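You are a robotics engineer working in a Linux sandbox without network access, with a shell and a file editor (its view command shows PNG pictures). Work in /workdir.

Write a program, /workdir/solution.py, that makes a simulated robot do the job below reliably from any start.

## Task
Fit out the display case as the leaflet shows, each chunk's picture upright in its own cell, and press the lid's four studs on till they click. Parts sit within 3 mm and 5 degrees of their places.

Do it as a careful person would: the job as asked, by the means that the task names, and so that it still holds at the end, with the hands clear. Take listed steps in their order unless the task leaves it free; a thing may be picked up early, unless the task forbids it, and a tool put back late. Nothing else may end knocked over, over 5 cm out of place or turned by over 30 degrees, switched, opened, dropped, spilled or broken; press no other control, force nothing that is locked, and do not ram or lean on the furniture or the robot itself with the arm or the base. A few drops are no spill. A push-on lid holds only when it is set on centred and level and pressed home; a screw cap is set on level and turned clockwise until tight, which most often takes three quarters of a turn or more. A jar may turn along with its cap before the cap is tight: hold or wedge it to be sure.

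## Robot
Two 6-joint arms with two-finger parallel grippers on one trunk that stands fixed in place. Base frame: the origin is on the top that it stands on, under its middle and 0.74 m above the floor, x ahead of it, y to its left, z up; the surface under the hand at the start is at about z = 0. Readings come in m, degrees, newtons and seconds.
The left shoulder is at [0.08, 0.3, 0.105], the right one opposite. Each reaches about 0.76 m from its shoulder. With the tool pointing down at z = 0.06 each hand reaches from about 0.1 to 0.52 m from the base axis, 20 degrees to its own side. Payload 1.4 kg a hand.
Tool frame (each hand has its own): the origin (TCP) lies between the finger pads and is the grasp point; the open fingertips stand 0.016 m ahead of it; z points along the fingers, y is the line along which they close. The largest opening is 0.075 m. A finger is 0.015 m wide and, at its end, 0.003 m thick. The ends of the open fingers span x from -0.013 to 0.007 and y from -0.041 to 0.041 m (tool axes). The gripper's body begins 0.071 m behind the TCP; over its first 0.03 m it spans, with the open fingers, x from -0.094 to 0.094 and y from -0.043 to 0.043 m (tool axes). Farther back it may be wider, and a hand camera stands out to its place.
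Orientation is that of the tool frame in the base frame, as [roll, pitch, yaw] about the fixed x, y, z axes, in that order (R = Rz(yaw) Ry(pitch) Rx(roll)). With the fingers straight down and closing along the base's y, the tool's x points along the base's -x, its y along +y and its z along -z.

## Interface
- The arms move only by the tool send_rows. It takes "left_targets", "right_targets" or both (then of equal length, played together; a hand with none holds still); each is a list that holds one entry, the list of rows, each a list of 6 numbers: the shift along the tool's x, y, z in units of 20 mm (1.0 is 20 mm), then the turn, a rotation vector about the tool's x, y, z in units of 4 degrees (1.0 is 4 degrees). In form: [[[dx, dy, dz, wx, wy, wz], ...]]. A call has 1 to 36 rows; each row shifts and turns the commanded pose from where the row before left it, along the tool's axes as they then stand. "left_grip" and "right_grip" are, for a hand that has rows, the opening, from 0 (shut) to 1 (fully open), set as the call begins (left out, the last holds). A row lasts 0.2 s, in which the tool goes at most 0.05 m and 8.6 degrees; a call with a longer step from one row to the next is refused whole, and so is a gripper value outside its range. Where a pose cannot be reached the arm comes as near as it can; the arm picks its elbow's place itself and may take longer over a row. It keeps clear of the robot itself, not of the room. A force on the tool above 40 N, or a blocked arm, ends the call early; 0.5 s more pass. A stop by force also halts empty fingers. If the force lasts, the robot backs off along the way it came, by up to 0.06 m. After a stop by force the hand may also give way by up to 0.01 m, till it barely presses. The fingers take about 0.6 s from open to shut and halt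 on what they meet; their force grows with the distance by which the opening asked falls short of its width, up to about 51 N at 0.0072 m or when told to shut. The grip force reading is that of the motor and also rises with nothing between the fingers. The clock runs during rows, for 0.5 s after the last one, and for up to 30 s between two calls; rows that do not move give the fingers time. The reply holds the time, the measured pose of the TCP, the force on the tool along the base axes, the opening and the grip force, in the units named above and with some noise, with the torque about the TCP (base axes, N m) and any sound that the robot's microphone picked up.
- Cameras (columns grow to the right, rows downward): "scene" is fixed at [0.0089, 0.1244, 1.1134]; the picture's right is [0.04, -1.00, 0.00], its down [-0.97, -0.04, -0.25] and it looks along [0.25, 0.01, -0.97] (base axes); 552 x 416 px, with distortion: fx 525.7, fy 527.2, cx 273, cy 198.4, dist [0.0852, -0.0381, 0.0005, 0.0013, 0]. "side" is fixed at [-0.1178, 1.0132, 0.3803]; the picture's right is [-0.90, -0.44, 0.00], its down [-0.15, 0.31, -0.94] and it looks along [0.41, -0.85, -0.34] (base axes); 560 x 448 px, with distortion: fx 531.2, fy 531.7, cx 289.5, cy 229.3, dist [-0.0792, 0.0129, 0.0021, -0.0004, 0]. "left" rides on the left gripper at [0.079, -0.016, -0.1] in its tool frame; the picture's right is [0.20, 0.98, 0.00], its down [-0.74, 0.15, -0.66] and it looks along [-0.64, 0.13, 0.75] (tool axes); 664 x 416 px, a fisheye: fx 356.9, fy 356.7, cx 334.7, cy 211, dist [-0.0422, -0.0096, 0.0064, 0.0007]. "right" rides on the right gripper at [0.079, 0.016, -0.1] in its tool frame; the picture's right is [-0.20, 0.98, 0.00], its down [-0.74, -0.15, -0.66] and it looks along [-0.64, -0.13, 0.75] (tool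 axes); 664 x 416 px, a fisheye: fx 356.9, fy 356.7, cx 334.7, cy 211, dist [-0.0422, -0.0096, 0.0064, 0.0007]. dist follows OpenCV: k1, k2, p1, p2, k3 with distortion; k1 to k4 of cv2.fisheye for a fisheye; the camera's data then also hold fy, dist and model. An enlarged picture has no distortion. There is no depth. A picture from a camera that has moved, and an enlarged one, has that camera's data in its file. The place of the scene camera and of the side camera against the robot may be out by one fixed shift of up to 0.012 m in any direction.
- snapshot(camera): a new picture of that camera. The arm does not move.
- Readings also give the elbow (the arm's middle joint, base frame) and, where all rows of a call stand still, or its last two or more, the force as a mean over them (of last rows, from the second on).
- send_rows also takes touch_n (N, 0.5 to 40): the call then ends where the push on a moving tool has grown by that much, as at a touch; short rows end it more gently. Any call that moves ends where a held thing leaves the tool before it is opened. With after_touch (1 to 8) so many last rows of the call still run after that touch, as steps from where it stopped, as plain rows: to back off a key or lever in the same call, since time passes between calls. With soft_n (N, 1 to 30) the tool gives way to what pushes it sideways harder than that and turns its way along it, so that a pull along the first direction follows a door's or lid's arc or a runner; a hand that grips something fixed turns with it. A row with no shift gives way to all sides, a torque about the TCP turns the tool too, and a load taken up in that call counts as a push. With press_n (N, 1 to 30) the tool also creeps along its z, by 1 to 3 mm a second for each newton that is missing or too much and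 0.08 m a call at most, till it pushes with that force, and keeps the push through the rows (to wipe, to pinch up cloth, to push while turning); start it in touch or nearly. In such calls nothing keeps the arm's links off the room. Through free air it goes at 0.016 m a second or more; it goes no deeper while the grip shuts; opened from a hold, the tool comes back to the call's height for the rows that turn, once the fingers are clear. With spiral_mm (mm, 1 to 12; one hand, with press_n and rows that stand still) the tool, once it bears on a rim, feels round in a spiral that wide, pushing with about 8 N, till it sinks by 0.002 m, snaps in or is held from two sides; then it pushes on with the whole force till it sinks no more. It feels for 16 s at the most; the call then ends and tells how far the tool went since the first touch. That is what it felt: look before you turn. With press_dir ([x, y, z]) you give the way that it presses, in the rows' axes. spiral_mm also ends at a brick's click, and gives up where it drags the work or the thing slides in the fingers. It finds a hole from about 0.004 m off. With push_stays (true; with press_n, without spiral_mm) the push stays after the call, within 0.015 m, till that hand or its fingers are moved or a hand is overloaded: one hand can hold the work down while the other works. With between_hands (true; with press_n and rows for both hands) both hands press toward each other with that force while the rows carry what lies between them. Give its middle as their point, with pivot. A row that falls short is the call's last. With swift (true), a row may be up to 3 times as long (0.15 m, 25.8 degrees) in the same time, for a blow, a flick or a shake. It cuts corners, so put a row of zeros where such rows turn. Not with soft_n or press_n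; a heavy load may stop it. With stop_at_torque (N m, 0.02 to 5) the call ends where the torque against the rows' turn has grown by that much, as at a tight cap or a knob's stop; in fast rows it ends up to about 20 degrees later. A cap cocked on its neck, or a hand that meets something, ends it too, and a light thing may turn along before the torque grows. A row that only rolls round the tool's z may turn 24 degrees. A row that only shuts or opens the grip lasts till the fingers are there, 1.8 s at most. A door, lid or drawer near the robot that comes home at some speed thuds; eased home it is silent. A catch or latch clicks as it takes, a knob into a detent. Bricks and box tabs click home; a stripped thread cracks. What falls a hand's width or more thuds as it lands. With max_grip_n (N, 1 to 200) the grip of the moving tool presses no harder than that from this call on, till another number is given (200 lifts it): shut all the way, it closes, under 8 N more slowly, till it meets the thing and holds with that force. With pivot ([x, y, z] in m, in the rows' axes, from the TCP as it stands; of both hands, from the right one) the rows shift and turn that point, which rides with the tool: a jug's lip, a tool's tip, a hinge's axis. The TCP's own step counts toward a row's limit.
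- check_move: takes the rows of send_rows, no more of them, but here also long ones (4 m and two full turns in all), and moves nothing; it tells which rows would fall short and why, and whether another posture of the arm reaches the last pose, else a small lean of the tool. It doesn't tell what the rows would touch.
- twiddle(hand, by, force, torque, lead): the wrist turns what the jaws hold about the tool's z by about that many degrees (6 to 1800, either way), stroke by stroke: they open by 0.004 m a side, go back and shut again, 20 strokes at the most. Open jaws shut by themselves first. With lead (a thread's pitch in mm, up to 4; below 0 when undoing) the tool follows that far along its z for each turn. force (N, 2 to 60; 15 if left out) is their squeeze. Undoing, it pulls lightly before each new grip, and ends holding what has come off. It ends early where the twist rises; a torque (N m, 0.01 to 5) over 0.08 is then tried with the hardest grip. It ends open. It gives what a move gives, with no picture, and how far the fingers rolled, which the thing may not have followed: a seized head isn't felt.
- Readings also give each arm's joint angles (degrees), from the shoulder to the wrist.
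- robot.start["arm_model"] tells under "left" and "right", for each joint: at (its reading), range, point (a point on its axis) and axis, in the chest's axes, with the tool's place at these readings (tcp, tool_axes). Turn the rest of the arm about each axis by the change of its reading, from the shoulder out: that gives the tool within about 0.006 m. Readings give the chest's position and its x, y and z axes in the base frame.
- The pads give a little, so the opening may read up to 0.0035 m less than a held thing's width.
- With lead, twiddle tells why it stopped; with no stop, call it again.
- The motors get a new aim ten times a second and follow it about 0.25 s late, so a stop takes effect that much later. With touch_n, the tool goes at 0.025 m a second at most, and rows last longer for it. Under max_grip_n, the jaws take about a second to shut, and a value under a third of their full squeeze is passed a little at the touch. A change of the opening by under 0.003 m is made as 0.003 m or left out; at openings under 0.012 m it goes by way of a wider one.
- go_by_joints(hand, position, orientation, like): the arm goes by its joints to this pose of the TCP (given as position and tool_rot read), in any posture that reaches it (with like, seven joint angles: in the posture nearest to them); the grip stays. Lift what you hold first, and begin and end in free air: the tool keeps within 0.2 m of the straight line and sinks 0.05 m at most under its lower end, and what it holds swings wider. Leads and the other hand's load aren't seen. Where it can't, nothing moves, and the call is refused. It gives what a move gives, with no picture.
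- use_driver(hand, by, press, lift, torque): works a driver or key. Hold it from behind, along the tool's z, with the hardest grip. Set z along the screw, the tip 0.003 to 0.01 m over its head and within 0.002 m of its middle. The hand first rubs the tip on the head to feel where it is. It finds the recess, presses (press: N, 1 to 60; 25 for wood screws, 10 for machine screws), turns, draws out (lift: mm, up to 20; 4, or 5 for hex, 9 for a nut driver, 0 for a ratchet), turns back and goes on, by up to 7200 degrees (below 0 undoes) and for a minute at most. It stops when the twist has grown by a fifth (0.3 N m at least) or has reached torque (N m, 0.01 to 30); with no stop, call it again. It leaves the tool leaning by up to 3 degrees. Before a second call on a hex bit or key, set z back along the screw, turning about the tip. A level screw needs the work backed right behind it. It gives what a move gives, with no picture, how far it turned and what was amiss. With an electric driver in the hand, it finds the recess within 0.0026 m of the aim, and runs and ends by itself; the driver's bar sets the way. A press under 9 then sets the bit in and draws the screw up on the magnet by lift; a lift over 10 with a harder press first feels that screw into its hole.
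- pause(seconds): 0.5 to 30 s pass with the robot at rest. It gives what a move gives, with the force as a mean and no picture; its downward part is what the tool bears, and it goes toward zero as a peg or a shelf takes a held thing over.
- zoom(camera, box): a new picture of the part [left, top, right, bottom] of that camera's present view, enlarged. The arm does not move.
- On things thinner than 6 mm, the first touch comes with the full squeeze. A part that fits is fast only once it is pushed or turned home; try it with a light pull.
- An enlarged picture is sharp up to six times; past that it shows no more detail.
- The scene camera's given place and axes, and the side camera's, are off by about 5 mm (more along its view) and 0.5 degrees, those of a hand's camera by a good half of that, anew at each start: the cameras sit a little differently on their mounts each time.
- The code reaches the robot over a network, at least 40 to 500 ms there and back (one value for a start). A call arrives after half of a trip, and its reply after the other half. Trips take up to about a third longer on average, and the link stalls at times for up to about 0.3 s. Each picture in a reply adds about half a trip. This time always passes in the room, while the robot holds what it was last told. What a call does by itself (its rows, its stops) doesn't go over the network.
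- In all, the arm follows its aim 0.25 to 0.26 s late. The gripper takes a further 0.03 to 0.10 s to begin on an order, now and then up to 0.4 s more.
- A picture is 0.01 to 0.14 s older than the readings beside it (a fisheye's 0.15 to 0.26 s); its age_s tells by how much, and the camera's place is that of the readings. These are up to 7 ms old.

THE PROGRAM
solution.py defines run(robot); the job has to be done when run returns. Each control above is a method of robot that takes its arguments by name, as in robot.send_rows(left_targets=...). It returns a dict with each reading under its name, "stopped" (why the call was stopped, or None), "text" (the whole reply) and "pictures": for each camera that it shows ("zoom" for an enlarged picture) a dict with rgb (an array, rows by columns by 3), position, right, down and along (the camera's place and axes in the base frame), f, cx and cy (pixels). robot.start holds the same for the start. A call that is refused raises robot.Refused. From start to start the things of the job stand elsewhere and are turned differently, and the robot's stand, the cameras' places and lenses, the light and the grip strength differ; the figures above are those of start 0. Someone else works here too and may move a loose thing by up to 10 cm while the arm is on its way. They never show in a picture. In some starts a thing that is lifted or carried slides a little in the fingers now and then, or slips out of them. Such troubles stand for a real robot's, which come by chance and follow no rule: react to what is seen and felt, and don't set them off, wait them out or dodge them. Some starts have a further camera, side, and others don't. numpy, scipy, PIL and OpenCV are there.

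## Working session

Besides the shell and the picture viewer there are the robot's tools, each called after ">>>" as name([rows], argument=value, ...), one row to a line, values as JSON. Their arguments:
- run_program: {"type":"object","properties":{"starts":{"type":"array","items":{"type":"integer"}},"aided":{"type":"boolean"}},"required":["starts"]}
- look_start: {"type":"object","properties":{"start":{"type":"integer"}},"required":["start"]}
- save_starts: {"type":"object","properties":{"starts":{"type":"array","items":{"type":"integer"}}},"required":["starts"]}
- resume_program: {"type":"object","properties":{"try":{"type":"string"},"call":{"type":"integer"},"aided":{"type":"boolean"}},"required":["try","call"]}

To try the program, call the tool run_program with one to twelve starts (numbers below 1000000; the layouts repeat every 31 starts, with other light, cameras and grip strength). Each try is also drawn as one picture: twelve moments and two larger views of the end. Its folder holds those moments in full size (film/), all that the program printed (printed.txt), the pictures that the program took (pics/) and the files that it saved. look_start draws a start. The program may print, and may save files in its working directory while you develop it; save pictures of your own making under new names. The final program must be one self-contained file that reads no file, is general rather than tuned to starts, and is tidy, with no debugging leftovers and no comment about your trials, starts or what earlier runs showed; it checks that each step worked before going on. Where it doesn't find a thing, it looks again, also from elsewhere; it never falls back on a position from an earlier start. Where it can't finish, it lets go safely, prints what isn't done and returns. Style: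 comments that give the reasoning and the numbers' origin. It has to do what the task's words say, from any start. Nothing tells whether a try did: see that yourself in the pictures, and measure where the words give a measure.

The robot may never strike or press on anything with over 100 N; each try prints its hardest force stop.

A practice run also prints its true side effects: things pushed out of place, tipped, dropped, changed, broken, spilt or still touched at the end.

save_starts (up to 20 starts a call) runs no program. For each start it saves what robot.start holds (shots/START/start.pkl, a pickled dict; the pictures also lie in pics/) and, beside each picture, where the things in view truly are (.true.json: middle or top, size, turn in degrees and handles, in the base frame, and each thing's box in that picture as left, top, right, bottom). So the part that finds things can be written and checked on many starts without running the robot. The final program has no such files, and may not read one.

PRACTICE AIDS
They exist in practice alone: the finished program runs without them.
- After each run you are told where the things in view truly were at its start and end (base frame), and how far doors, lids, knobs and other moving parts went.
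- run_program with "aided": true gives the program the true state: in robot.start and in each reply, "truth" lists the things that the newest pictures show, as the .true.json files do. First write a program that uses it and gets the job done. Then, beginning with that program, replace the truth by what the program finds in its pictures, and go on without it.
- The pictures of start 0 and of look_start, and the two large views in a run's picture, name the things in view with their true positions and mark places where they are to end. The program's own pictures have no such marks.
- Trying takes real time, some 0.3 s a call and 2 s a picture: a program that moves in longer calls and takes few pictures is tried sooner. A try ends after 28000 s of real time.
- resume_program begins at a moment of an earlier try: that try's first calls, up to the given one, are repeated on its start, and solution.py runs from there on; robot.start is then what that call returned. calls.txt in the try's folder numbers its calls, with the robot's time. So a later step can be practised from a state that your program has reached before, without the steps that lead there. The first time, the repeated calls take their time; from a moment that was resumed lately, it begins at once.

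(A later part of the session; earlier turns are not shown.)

>>> run_program(starts=[0,1,2,3,4,6,8,9,10,11], aided=true)

```text
start 0: the program ran to its end; ended at 1462 s after 731 calls; force stops 1, the hardest at 41 N; side effects: case stud1 is still touched; case stud3 is still touched; picture: runs/020_start0/film.png
truly, at the start (base frame, m): display case middle [0.363, 0.103, 0.024], turned -176.0 degrees; long divider middle [0.249, 0.432, 0.019], turned -110.0 degrees; short divider middle [0.159, 0.465, 0.019], turned -110.0 degrees; short divider middle [0.189, 0.454, 0.019], turned -110.0 degrees; short divider middle [0.219, 0.443, 0.019], turned -110.0 degrees; red painted chunk middle [0.191, 0.226, 0.01], turned -88.0 degrees; yellow painted chunk middle [0.093, 0.0, 0.01], turned 175.0 degrees; blue painted chunk middle [0.348, -0.129, 0.01], turned 149.0 degrees; pink painted chunk middle [0.434, 0.325, 0.01], turned 30.0 degrees; green painted chunk middle [0.15, -0.174, 0.01], turned 97.0 degrees; black painted chunk middle [0.329, -0.037, 0.01], turned 19.0 degrees; orange painted chunk middle [0.321, -0.21, 0.01], turned -28.0 degrees; purple painted chunk middle [0.228, -0.159, 0.01], turned 4.0 degrees; clear lid middle [0.559, -0.132, 0.012], turned -2.0 degrees; press stud middle [0.098, 0.561, 0.008], turned 155.0 degrees; press stud middle [0.407, 0.451, 0.008], turned -112.0 degrees
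truly, at the end (base frame, m): display case middle [0.362, 0.101, 0.024], turned -176.0 degrees; long divider middle [0.361, 0.101, 0.022], turned 4.0 degrees; short divider middle [0.294, 0.096, 0.022], turned 94.0 degrees; short divider middle [0.429, 0.106, 0.022], turned 94.0 degrees; short divider middle [0.361, 0.101, 0.022], turned 94.0 degrees; red painted chunk middle [0.465, 0.077, 0.018], turned -176.0 degrees; yellow painted chunk middle [0.398, 0.072, 0.018], turned -175.0 degrees; blue painted chunk middle [0.33, 0.067, 0.017], turned -176.0 degrees; pink painted chunk middle [0.263, 0.063, 0.017], turned -176.0 degrees; green painted chunk middle [0.46, 0.139, 0.018], turned -176.0 degrees; black painted chunk middle [0.394, 0.135, 0.018], turned -176.0 degrees; orange painted chunk middle [0.324, 0.13, 0.018], turned -176.0 degrees; purple painted chunk middle [0.257, 0.124, 0.018], turned -176.0 degrees; clear lid middle [0.362, 0.102, 0.048], turned 4.0 degrees; press stud middle [0.098, 0.561, 0.008], turned 155.0 degrees; press stud middle [0.228, 0.026, 0.048], turned 163.0 degrees

start 1: the program ran to its end; ended at 1124 s after 589 calls; force stops 0; side effects: none; picture: runs/020_start1/film.png
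truly, at the start (base frame, m): display case middle [0.324, 0.163, 0.024], turned 95.0 degrees; long divider middle [0.276, 0.564, 0.019], turned -72.0 degrees; short divider middle [0.185, 0.535, 0.019], turned -72.0 degrees; short divider middle [0.215, 0.545, 0.019], turned -72.0 degrees; short divider middle [0.246, 0.555, 0.019], turned -72.0 degrees; red painted chunk middle [0.346, -0.095, 0.01], turned 104.0 degrees; yellow painted chunk middle [0.403, -0.307, 0.01], turned 31.0 degrees; blue painted chunk middle [0.127, -0.156, 0.01], turned -120.0 degrees; pink painted chunk middle [0.147, 0.204, 0.01], turned 130.0 degrees; green painted chunk middle [0.461, 0.051, 0.01], turned -102.0 degrees; black painted chunk middle [0.097, 0.061, 0.01], turned -80.0 degrees; orange painted chunk middle [0.376, -0.229, 0.01], turned 106.0 degrees; purple painted chunk middle [0.182, 0.075, 0.01], turned -81.0 degrees; clear lid middle [0.557, -0.104, 0.012], turned -175.0 degrees; press stud middle [0.46, 0.257, 0.008], turned 160.0 degrees; press stud middle [0.172, 0.362, 0.008], turned 110.0 degrees
truly, at the end (base frame, m): display case middle [0.324, 0.158, 0.024], turned 95.0 degrees; long divider middle [0.324, 0.158, 0.022], turned -85.0 degrees; short divider middle [0.317, 0.226, 0.022], turned -174.0 degrees; short divider middle [0.33, 0.09, 0.022], turned -175.0 degrees; short divider middle [0.324, 0.158, 0.022], turned -175.0 degrees; red painted chunk middle [0.302, 0.053, 0.018], turned 96.0 degrees; yellow painted chunk middle [0.298, 0.121, 0.018], turned 95.0 degrees; blue painted chunk middle [0.289, 0.189, 0.018], turned 96.0 degrees; pink painted chunk middle [0.283, 0.256, 0.018], turned 95.0 degrees; green painted chunk middle [0.364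, 0.06, 0.018], turned 95.0 degrees; black painted chunk middle [0.355, 0.128, 0.018], turned 95.0 degrees; orange painted chunk middle [0.35, 0.195, 0.018], turned 95.0 degrees; purple painted chunk middle [0.343, 0.263, 0.018], turned 96.0 degrees; clear lid middle [0.324, 0.159, 0.048], turned -85.0 degrees; press stud middle [0.272, 0.014, 0.048], turned -30.0 degrees; press stud middle [0.376, 0.302, 0.048], turned -41.0 degrees

start 2: the program ran to its end; ended at 853 s after 403 calls; force stops 0; side effects: none; picture: runs/020_start2/film.png
truly, at the start (base frame, m): display case middle [0.325, -0.19, 0.024], turned 101.0 degrees; long divider middle [0.336, 0.135, 0.019], turned -72.0 degrees; short divider middle [0.245, 0.105, 0.019], turned -72.0 degrees; short divider middle [0.275, 0.115, 0.019], turned -72.0 degrees; short divider middle [0.306, 0.125, 0.019], turned -72.0 degrees; red painted chunk middle [0.277, -0.436, 0.01], turned -55.0 degrees; yellow painted chunk middle [0.095, -0.608, 0.01], turned -172.0 degrees; blue painted chunk middle [0.333, -0.546, 0.01], turned -15.0 degrees; pink painted chunk middle [0.177, -0.464, 0.01], turned 157.0 degrees; green painted chunk middle [0.125, -0.353, 0.01], turned 84.0 degrees; black painted chunk middle [0.468, -0.327, 0.01], turned 15.0 degrees; orange painted chunk middle [0.521, -0.574, 0.01], turned -161.0 degrees; purple painted chunk middle [0.436, -0.656, 0.01], turned 129.0 degrees; clear lid middle [0.529, -0.454, 0.012], turned -177.0 degrees; press stud middle [0.218, 0.009, 0.008], turned 19.0 degrees; press stud middle [0.141, -0.047, 0.008], turned -63.0 degrees
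truly, at the end (base frame, m): display case middle [0.327, -0.198, 0.024], turned 101.0 degrees; long divider middle [0.327, -0.198, 0.022], turned 101.0 degrees; short divider middle [0.314, -0.131, 0.022], turned -169.0 degrees; short divider middle [0.339, -0.264, 0.022], turned -169.0 degrees; short divider middle [0.326, -0.198, 0.022], turned -169.0 degrees; red painted chunk middle [0.315, -0.304, 0.018], turned 101.0 degrees; yellow painted chunk middle [0.302, -0.238, 0.018], turned 101.0 degrees; blue painted chunk middle [0.288, -0.17, 0.018], turned 101.0 degrees; pink painted chunk middle [0.276, -0.104, 0.018], turned 101.0 degrees; green painted chunk middle [0.125, -0.353, 0.01], turned 84.0 degrees; black painted chunk middle [0.468, -0.327, 0.01], turned 15.0 degrees; orange painted chunk middle [0.521, -0.574, 0.01], turned -161.0 degrees; purple painted chunk middle [0.436, -0.656, 0.01], turned 129.0 degrees; clear lid middle [0.529, -0.454, 0.012], turned -177.0 degrees; press stud middle [0.218, 0.009, 0.008], turned 19.0 degrees; press stud middle [0.156, -0.045, 0.008], turned -125.0 degrees

start 3: the program ran to its end; ended at 1403 s after 617 calls; force stops 0; side effects: none; picture: runs/020_start3/film.png
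truly, at the start (base frame, m): display case middle [0.329, 0.183, 0.024], turned 47.0 degrees; long divider middle [0.358, 0.52, 0.019], turned -90.0 degrees; short divider middle [0.262, 0.52, 0.019], turned -90.0 degrees; short divider middle [0.294, 0.52, 0.019], turned -90.0 degrees; short divider middle [0.326, 0.52, 0.019], turned -90.0 degrees; red painted chunk middle [0.217, -0.201, 0.01], turned 177.0 degrees; yellow painted chunk middle [0.333, -0.162, 0.01], turned -55.0 degrees; blue painted chunk middle [0.266, -0.124, 0.01], turned 14.0 degrees; pink painted chunk middle [0.345, -0.345, 0.01], turned -103.0 degrees; green painted chunk middle [0.212, -0.269, 0.01], turned 17.0 degrees; black painted chunk middle [0.321, -0.025, 0.01], turned 51.0 degrees; orange painted chunk middle [0.173, -0.093, 0.01], turned 142.0 degrees; purple painted chunk middle [0.254, -0.03, 0.01], turned -106.0 degrees; clear lid middle [0.528, -0.166, 0.012], turned -126.0 degrees; press stud middle [0.45, 0.398, 0.008], turned 136.0 degrees; press stud middle [0.324, 0.685, 0.008], turned -68.0 degrees
truly, at the end (base frame, m): display case middle [0.331, 0.184, 0.024], turned 47.0 degrees; long divider middle [0.331, 0.184, 0.022], turned 47.0 degrees; short divider middle [0.377, 0.233, 0.022], turned 137.0 degrees; short divider middle [0.284, 0.134, 0.022], turned 137.0 degrees; short divider middle [0.331, 0.184, 0.022], turned 137.0 degrees; red painted chunk middle [0.238, 0.132, 0.018], turned 47.0 degrees; yellow painted chunk middle [0.285, 0.181, 0.018], turned 47.0 degrees; blue painted chunk middle [0.33, 0.231, 0.018], turned 47.0 degrees; pink painted chunk middle [0.377, 0.28, 0.018], turned 47.0 degrees; green painted chunk middle [0.283, 0.088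, 0.018], turned 47.0 degrees; black painted chunk middle [0.329, 0.139, 0.018], turned 48.0 degrees; orange painted chunk middle [0.377, 0.186, 0.018], turned 46.0 degrees; purple painted chunk middle [0.423, 0.238, 0.018], turned 46.0 degrees; clear lid middle [0.331, 0.183, 0.048], turned -133.0 degrees; press stud middle [0.379, 0.33, 0.048], turned -80.0 degrees; press stud middle [0.189, 0.127, 0.048], turned -30.0 degrees

start 4: the program ran to its end; ended at 1375 s after 616 calls; force stops 0; side effects: none; picture: runs/020_start4/film.png
truly, at the start (base frame, m): display case middle [0.281, 0.072, 0.024], turned 0.0 degrees; long divider middle [0.338, 0.357, 0.019], turned -90.0 degrees; short divider middle [0.242, 0.357, 0.019], turned -90.0 degrees; short divider middle [0.274, 0.357, 0.019], turned -90.0 degrees; short divider middle [0.306, 0.357, 0.019], turned -90.0 degrees; red painted chunk middle [0.181, -0.285, 0.01], turned 78.0 degrees; yellow painted chunk middle [0.294, -0.105, 0.01], turned -62.0 degrees; blue painted chunk middle [0.178, -0.457, 0.01], turned 153.0 degrees; pink painted chunk middle [0.304, -0.382, 0.01], turned 127.0 degrees; green painted chunk middle [0.352, -0.516, 0.01], turned 100.0 degrees; black painted chunk middle [0.283, -0.169, 0.01], turned -16.0 degrees; orange painted chunk middle [0.277, -0.536, 0.01], turned 30.0 degrees; purple painted chunk middle [0.174, -0.165, 0.01], turned -126.0 degrees; clear lid middle [0.559, -0.336, 0.012], turned 129.0 degrees; press stud middle [0.304, 0.182, 0.008], turned -127.0 degrees; press stud middle [0.446, 0.234, 0.008], turned 18.0 degrees
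truly, at the end (base frame, m): display case middle [0.279, 0.072, 0.024], turned 0.0 degrees; long divider middle [0.279, 0.073, 0.022], turned 0.0 degrees; short divider middle [0.347, 0.073, 0.022], turned -90.0 degrees; short divider middle [0.211, 0.073, 0.022], turned -90.0 degrees; short divider middle [0.279, 0.073, 0.022], turned -90.0 degrees; red painted chunk middle [0.177, 0.104, 0.018], turned -1.0 degrees; yellow painted chunk middle [0.245, 0.102, 0.018], turned -1.0 degrees; blue painted chunk middle [0.312, 0.103, 0.018], turned 0.0 degrees; pink painted chunk middle [0.382, 0.103, 0.018], turned 0.0 degrees; green painted chunk middle [0.176, 0.042, 0.018], turned 0.0 degrees; black painted chunk middle [0.244, 0.042, 0.018], turned 0.0 degrees; orange painted chunk middle [0.315, 0.041, 0.018], turned -3.0 degrees; purple painted chunk middle [0.379, 0.04, 0.018], turned 0.0 degrees; clear lid middle [0.279, 0.073, 0.048], turned 180.0 degrees; press stud middle [0.139, 0.008, 0.048], turned -105.0 degrees; press stud middle [0.418, 0.137, 0.048], turned 0.0 degrees

start 6: the program ran to its end; ended at 290 s after 100 calls; force stops 0; side effects: none; picture: runs/020_start6/film.png
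truly, at the start (base frame, m): display case middle [0.24, 0.172, 0.024], turned -79.0 degrees; long divider middle [0.246, 0.568, 0.019], turned -86.0 degrees; short divider middle [0.151, 0.561, 0.019], turned -86.0 degrees; short divider middle [0.182, 0.563, 0.019], turned -86.0 degrees; short divider middle [0.214, 0.565, 0.019], turned -86.0 degrees; red painted chunk middle [0.383, 0.125, 0.01], turned -144.0 degrees; yellow painted chunk middle [0.279, -0.261, 0.01], turned 84.0 degrees; blue painted chunk middle [0.262, -0.089, 0.01], turned -117.0 degrees; pink painted chunk middle [0.113, -0.167, 0.01], turned 172.0 degrees; green painted chunk middle [0.182, -0.077, 0.01], turned 175.0 degrees; black painted chunk middle [0.276, -0.167, 0.01], turned -37.0 degrees; orange painted chunk middle [0.187, -0.156, 0.01], turned -32.0 degrees; purple painted chunk middle [0.013, 0.087, 0.01], turned -63.0 degrees; clear lid middle [0.477, -0.178, 0.012], turned -58.0 degrees; press stud middle [0.007, 0.364, 0.008], turned -113.0 degrees; press stud middle [0.403, 0.49, 0.008], turned 106.0 degrees
truly, at the end (base frame, m): display case middle [0.24, 0.173, 0.024], turned -80.0 degrees; long divider middle [0.295, 0.398, 0.003], turned -154.0 degrees; short divider middle [0.151, 0.561, 0.019], turned -86.0 degrees; short divider middle [0.183, 0.563, 0.019], turned -86.0 degrees; short divider middle [0.215, 0.565, 0.019], turned -86.0 degrees; red painted chunk middle [0.383, 0.125, 0.01], turned -144.0 degrees; yellow painted chunk middle [0.279, -0.261, 0.01], turned 84.0 degrees; blue painted chunk middle [0.262, -0.089, 0.01], turned -117.0 degrees; pink painted chunk middle [0.113, -0.167, 0.01], turned 172.0 degrees; green painted chunk middle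 [0.182, -0.077, 0.01], turned 175.0 degrees; black painted chunk middle [0.276, -0.167, 0.01], turned -37.0 degrees; orange painted chunk middle [0.187, -0.156, 0.01], turned -32.0 degrees; purple painted chunk middle [0.013, 0.087, 0.01], turned -63.0 degrees; clear lid middle [0.477, -0.178, 0.012], turned -58.0 degrees; press stud middle [0.007, 0.364, 0.008], turned -113.0 degrees; press stud middle [0.403, 0.49, 0.008], turned 106.0 degrees

start 8: the program ran to its end; ended at 894 s after 468 calls; force stops 0; side effects: none; picture: runs/020_start8/film.png
truly, at the start (base frame, m): display case middle [0.338, 0.201, 0.024], turned -90.0 degrees; long divider middle [0.334, 0.554, 0.019], turned -70.0 degrees; short divider middle [0.244, 0.521, 0.019], turned -70.0 degrees; short divider middle [0.274, 0.532, 0.019], turned -70.0 degrees; short divider middle [0.304, 0.543, 0.019], turned -70.0 degrees; red painted chunk middle [0.278, -0.027, 0.01], turned -176.0 degrees; yellow painted chunk middle [0.182, -0.066, 0.01], turned -63.0 degrees; blue painted chunk middle [0.202, -0.229, 0.01], turned -69.0 degrees; pink painted chunk middle [0.485, 0.194, 0.01], turned -31.0 degrees; green painted chunk middle [0.09, -0.126, 0.01], turned -171.0 degrees; black painted chunk middle [0.131, 0.022, 0.01], turned 58.0 degrees; orange painted chunk middle [0.258, -0.176, 0.01], turned -7.0 degrees; purple painted chunk middle [0.452, 0.114, 0.01], turned 70.0 degrees; clear lid middle [0.505, -0.2, 0.012], turned 51.0 degrees; press stud middle [0.495, 0.47, 0.008], turned 134.0 degrees; press stud middle [0.17, 0.471, 0.008], turned 130.0 degrees
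truly, at the end (base frame, m): display case middle [0.338, 0.201, 0.024], turned -90.0 degrees; long divider middle [0.338, 0.201, 0.022], turned -90.0 degrees; short divider middle [0.338, 0.27, 0.022], turned 180.0 degrees; short divider middle [0.338, 0.133, 0.022], turned -180.0 degrees; short divider middle [0.338, 0.202, 0.022], turned -180.0 degrees; red painted chunk middle [0.368, 0.303, 0.018], turned -90.0 degrees; yellow painted chunk middle [0.367, 0.235, 0.018], turned -90.0 degrees; blue painted chunk middle [0.369, 0.168, 0.018], turned -90.0 degrees; pink painted chunk middle [0.368, 0.1, 0.018], turned -90.0 degrees; green painted chunk middle [0.306, 0.304, 0.018], turned -89.0 degrees; black painted chunk middle [0.307, 0.236, 0.018], turned -90.0 degrees; orange painted chunk middle [0.307, 0.168, 0.018], turned -90.0 degrees; purple painted chunk middle [0.306, 0.099, 0.018], turned -90.0 degrees; clear lid middle [0.339, 0.202, 0.048], turned 90.0 degrees; press stud middle [0.403, 0.062, 0.048], turned 66.0 degrees; press stud middle [0.273, 0.062, 0.048], turned 46.0 degrees

start 9: the program ran to its end; ended at 912 s after 391 calls; force stops 0; side effects: case long is still touched; picture: runs/020_start9/film.png
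truly, at the start (base frame, m): display case middle [0.352, 0.199, 0.024], turned -83.0 degrees; long divider middle [0.346, 0.532, 0.019], turned -78.0 degrees; short divider middle [0.253, 0.512, 0.019], turned -78.0 degrees; short divider middle [0.284, 0.519, 0.019], turned -78.0 degrees; short divider middle [0.315, 0.525, 0.019], turned -78.0 degrees; red painted chunk middle [0.387, -0.015, 0.01], turned -121.0 degrees; yellow painted chunk middle [0.18, 0.19, 0.01], turned -90.0 degrees; blue painted chunk middle [0.26, 0.002, 0.01], turned -40.0 degrees; pink painted chunk middle [0.238, -0.177, 0.01], turned -151.0 degrees; green painted chunk middle [0.094, -0.17, 0.01], turned -129.0 degrees; black painted chunk middle [0.132, 0.127, 0.01], turned -24.0 degrees; orange painted chunk middle [0.114, -0.024, 0.01], turned -92.0 degrees; purple painted chunk middle [0.276, -0.061, 0.01], turned 107.0 degrees; clear lid middle [0.539, -0.143, 0.012], turned -73.0 degrees; press stud middle [0.437, 0.456, 0.008], turned 0.0 degrees; press stud middle [0.255, 0.386, 0.008], turned -151.0 degrees
truly, at the end (base frame, m): display case middle [0.354, 0.178, 0.024], turned -83.0 degrees; long divider middle [0.354, 0.183, 0.054], turned -84.0 degrees; short divider middle [0.253, 0.512, 0.019], turned -78.0 degrees; short divider middle [0.284, 0.519, 0.019], turned -78.0 degrees; short divider middle [0.315, 0.525, 0.019], turned -78.0 degrees; red painted chunk middle [0.387, -0.015, 0.01], turned -121.0 degrees; yellow painted chunk middle [0.18, 0.19, 0.01], turned -90.0 degrees; blue painted chunk middle [0.26, 0.002, 0.01], turned -40.0 degrees; pink painted chunk middle [0.238, -0.177, 0.01], turned -151.0 degrees; green painted chunk middle [0.094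, -0.17, 0.01], turned -129.0 degrees; black painted chunk middle [0.132, 0.127, 0.01], turned -24.0 degrees; orange painted chunk middle [0.114, -0.024, 0.01], turned -92.0 degrees; purple painted chunk middle [0.276, -0.061, 0.01], turned 107.0 degrees; clear lid middle [0.539, -0.143, 0.012], turned -73.0 degrees; press stud middle [0.437, 0.456, 0.008], turned 0.0 degrees; press stud middle [0.255, 0.386, 0.008], turned -151.0 degrees

start 10: the program ran to its end; ended at 1117 s after 428 calls; force stops 0; side effects: case long is still touched; picture: runs/020_start10/film.png
truly, at the start (base frame, m): display case middle [0.338, 0.161, 0.024], turned -93.0 degrees; long divider middle [0.328, 0.471, 0.019], turned -93.0 degrees; short divider middle [0.232, 0.477, 0.019], turned -93.0 degrees; short divider middle [0.264, 0.475, 0.019], turned -93.0 degrees; short divider middle [0.296, 0.473, 0.019], turned -93.0 degrees; red painted chunk middle [0.473, 0.069, 0.01], turned -49.0 degrees; yellow painted chunk middle [0.184, 0.235, 0.01], turned 14.0 degrees; blue painted chunk middle [0.409, -0.384, 0.01], turned -171.0 degrees; pink painted chunk middle [0.146, 0.007, 0.01], turned 156.0 degrees; green painted chunk middle [0.287, -0.026, 0.01], turned -91.0 degrees; black painted chunk middle [0.457, 0.167, 0.01], turned 95.0 degrees; orange painted chunk middle [0.257, -0.161, 0.01], turned 19.0 degrees; purple painted chunk middle [0.248, -0.293, 0.01], turned 61.0 degrees; clear lid middle [0.546, -0.193, 0.012], turned 45.0 degrees; press stud middle [0.23, 0.283, 0.008], turned 69.0 degrees; press stud middle [0.433, 0.37, 0.008], turned -120.0 degrees
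truly, at the end (base frame, m): display case middle [0.337, 0.135, 0.024], turned -92.0 degrees; long divider middle [0.338, 0.131, 0.05], turned 87.0 degrees; short divider middle [0.232, 0.477, 0.019], turned -93.0 degrees; short divider middle [0.264, 0.475, 0.019], turned -93.0 degrees; short divider middle [0.296, 0.473, 0.019], turned -93.0 degrees; red painted chunk middle [0.473, 0.069, 0.01], turned -49.0 degrees; yellow painted chunk middle [0.184, 0.235, 0.01], turned 14.0 degrees; blue painted chunk middle [0.409, -0.384, 0.01], turned -171.0 degrees; pink painted chunk middle [0.146, 0.007, 0.01], turned 156.0 degrees; green painted chunk middle [0.287, -0.028, 0.01], turned -92.0 degrees; black painted chunk middle [0.457, 0.167, 0.01], turned 95.0 degrees; orange painted chunk middle [0.257, -0.161, 0.01], turned 19.0 degrees; purple painted chunk middle [0.248, -0.293, 0.01], turned 61.0 degrees; clear lid middle [0.546, -0.193, 0.012], turned 45.0 degrees; press stud middle [0.23, 0.283, 0.008], turned 69.0 degrees; press stud middle [0.433, 0.37, 0.008], turned -120.0 degrees

start 11: the program ran to its end; ended at 1206 s after 533 calls; force stops 0; side effects: none; picture: runs/020_start11/film.png
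truly, at the start (base frame, m): display case middle [0.231, 0.161, 0.024], turned -94.0 degrees; long divider middle [0.328, 0.48, 0.019], turned -73.0 degrees; short divider middle [0.237, 0.451, 0.019], turned -73.0 degrees; short divider middle [0.267, 0.461, 0.019], turned -73.0 degrees; short divider middle [0.298, 0.47, 0.019], turned -73.0 degrees; red painted chunk middle [0.321, -0.113, 0.01], turned 106.0 degrees; yellow painted chunk middle [0.283, -0.21, 0.01], turned -178.0 degrees; blue painted chunk middle [0.418, -0.315, 0.01], turned 100.0 degrees; pink painted chunk middle [0.368, 0.205, 0.01], turned 147.0 degrees; green painted chunk middle [0.382, -0.025, 0.01], turned 170.0 degrees; black painted chunk middle [0.224, -0.25, 0.01], turned -29.0 degrees; orange painted chunk middle [0.218, -0.148, 0.01], turned -3.0 degrees; purple painted chunk middle [0.293, -0.42, 0.01], turned -152.0 degrees; clear lid middle [0.538, -0.172, 0.012], turned 168.0 degrees; press stud middle [0.404, 0.326, 0.008], turned 115.0 degrees; press stud middle [0.528, 0.539, 0.008], turned 84.0 degrees
truly, at the end (base frame, m): display case middle [0.231, 0.159, 0.024], turned -95.0 degrees; long divider middle [0.23, 0.159, 0.022], turned -95.0 degrees; short divider middle [0.225, 0.091, 0.022], turned -5.0 degrees; short divider middle [0.236, 0.226, 0.022], turned -5.0 degrees; short divider middle [0.23, 0.159, 0.022], turned -5.0 degrees; red painted chunk middle [0.27, 0.257, 0.018], turned -95.0 degrees; yellow painted chunk middle [0.263, 0.19, 0.018], turned -94.0 degrees; blue painted chunk middle [0.258, 0.122, 0.018], turned -95.0 degrees; pink painted chunk middle [0.254, 0.055, 0.018], turned -95.0 degrees; green painted chunk middle [0.208, 0.264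, 0.018], turned -95.0 degrees; black painted chunk middle [0.204, 0.195, 0.018], turned -95.0 degrees; orange painted chunk middle [0.198, 0.127, 0.018], turned -94.0 degrees; purple painted chunk middle [0.192, 0.059, 0.018], turned -95.0 degrees; clear lid middle [0.231, 0.16, 0.048], turned 85.0 degrees; press stud middle [0.177, 0.303, 0.048], turned 40.0 degrees; press stud middle [0.154, 0.026, 0.048], turned -18.0 degrees
```

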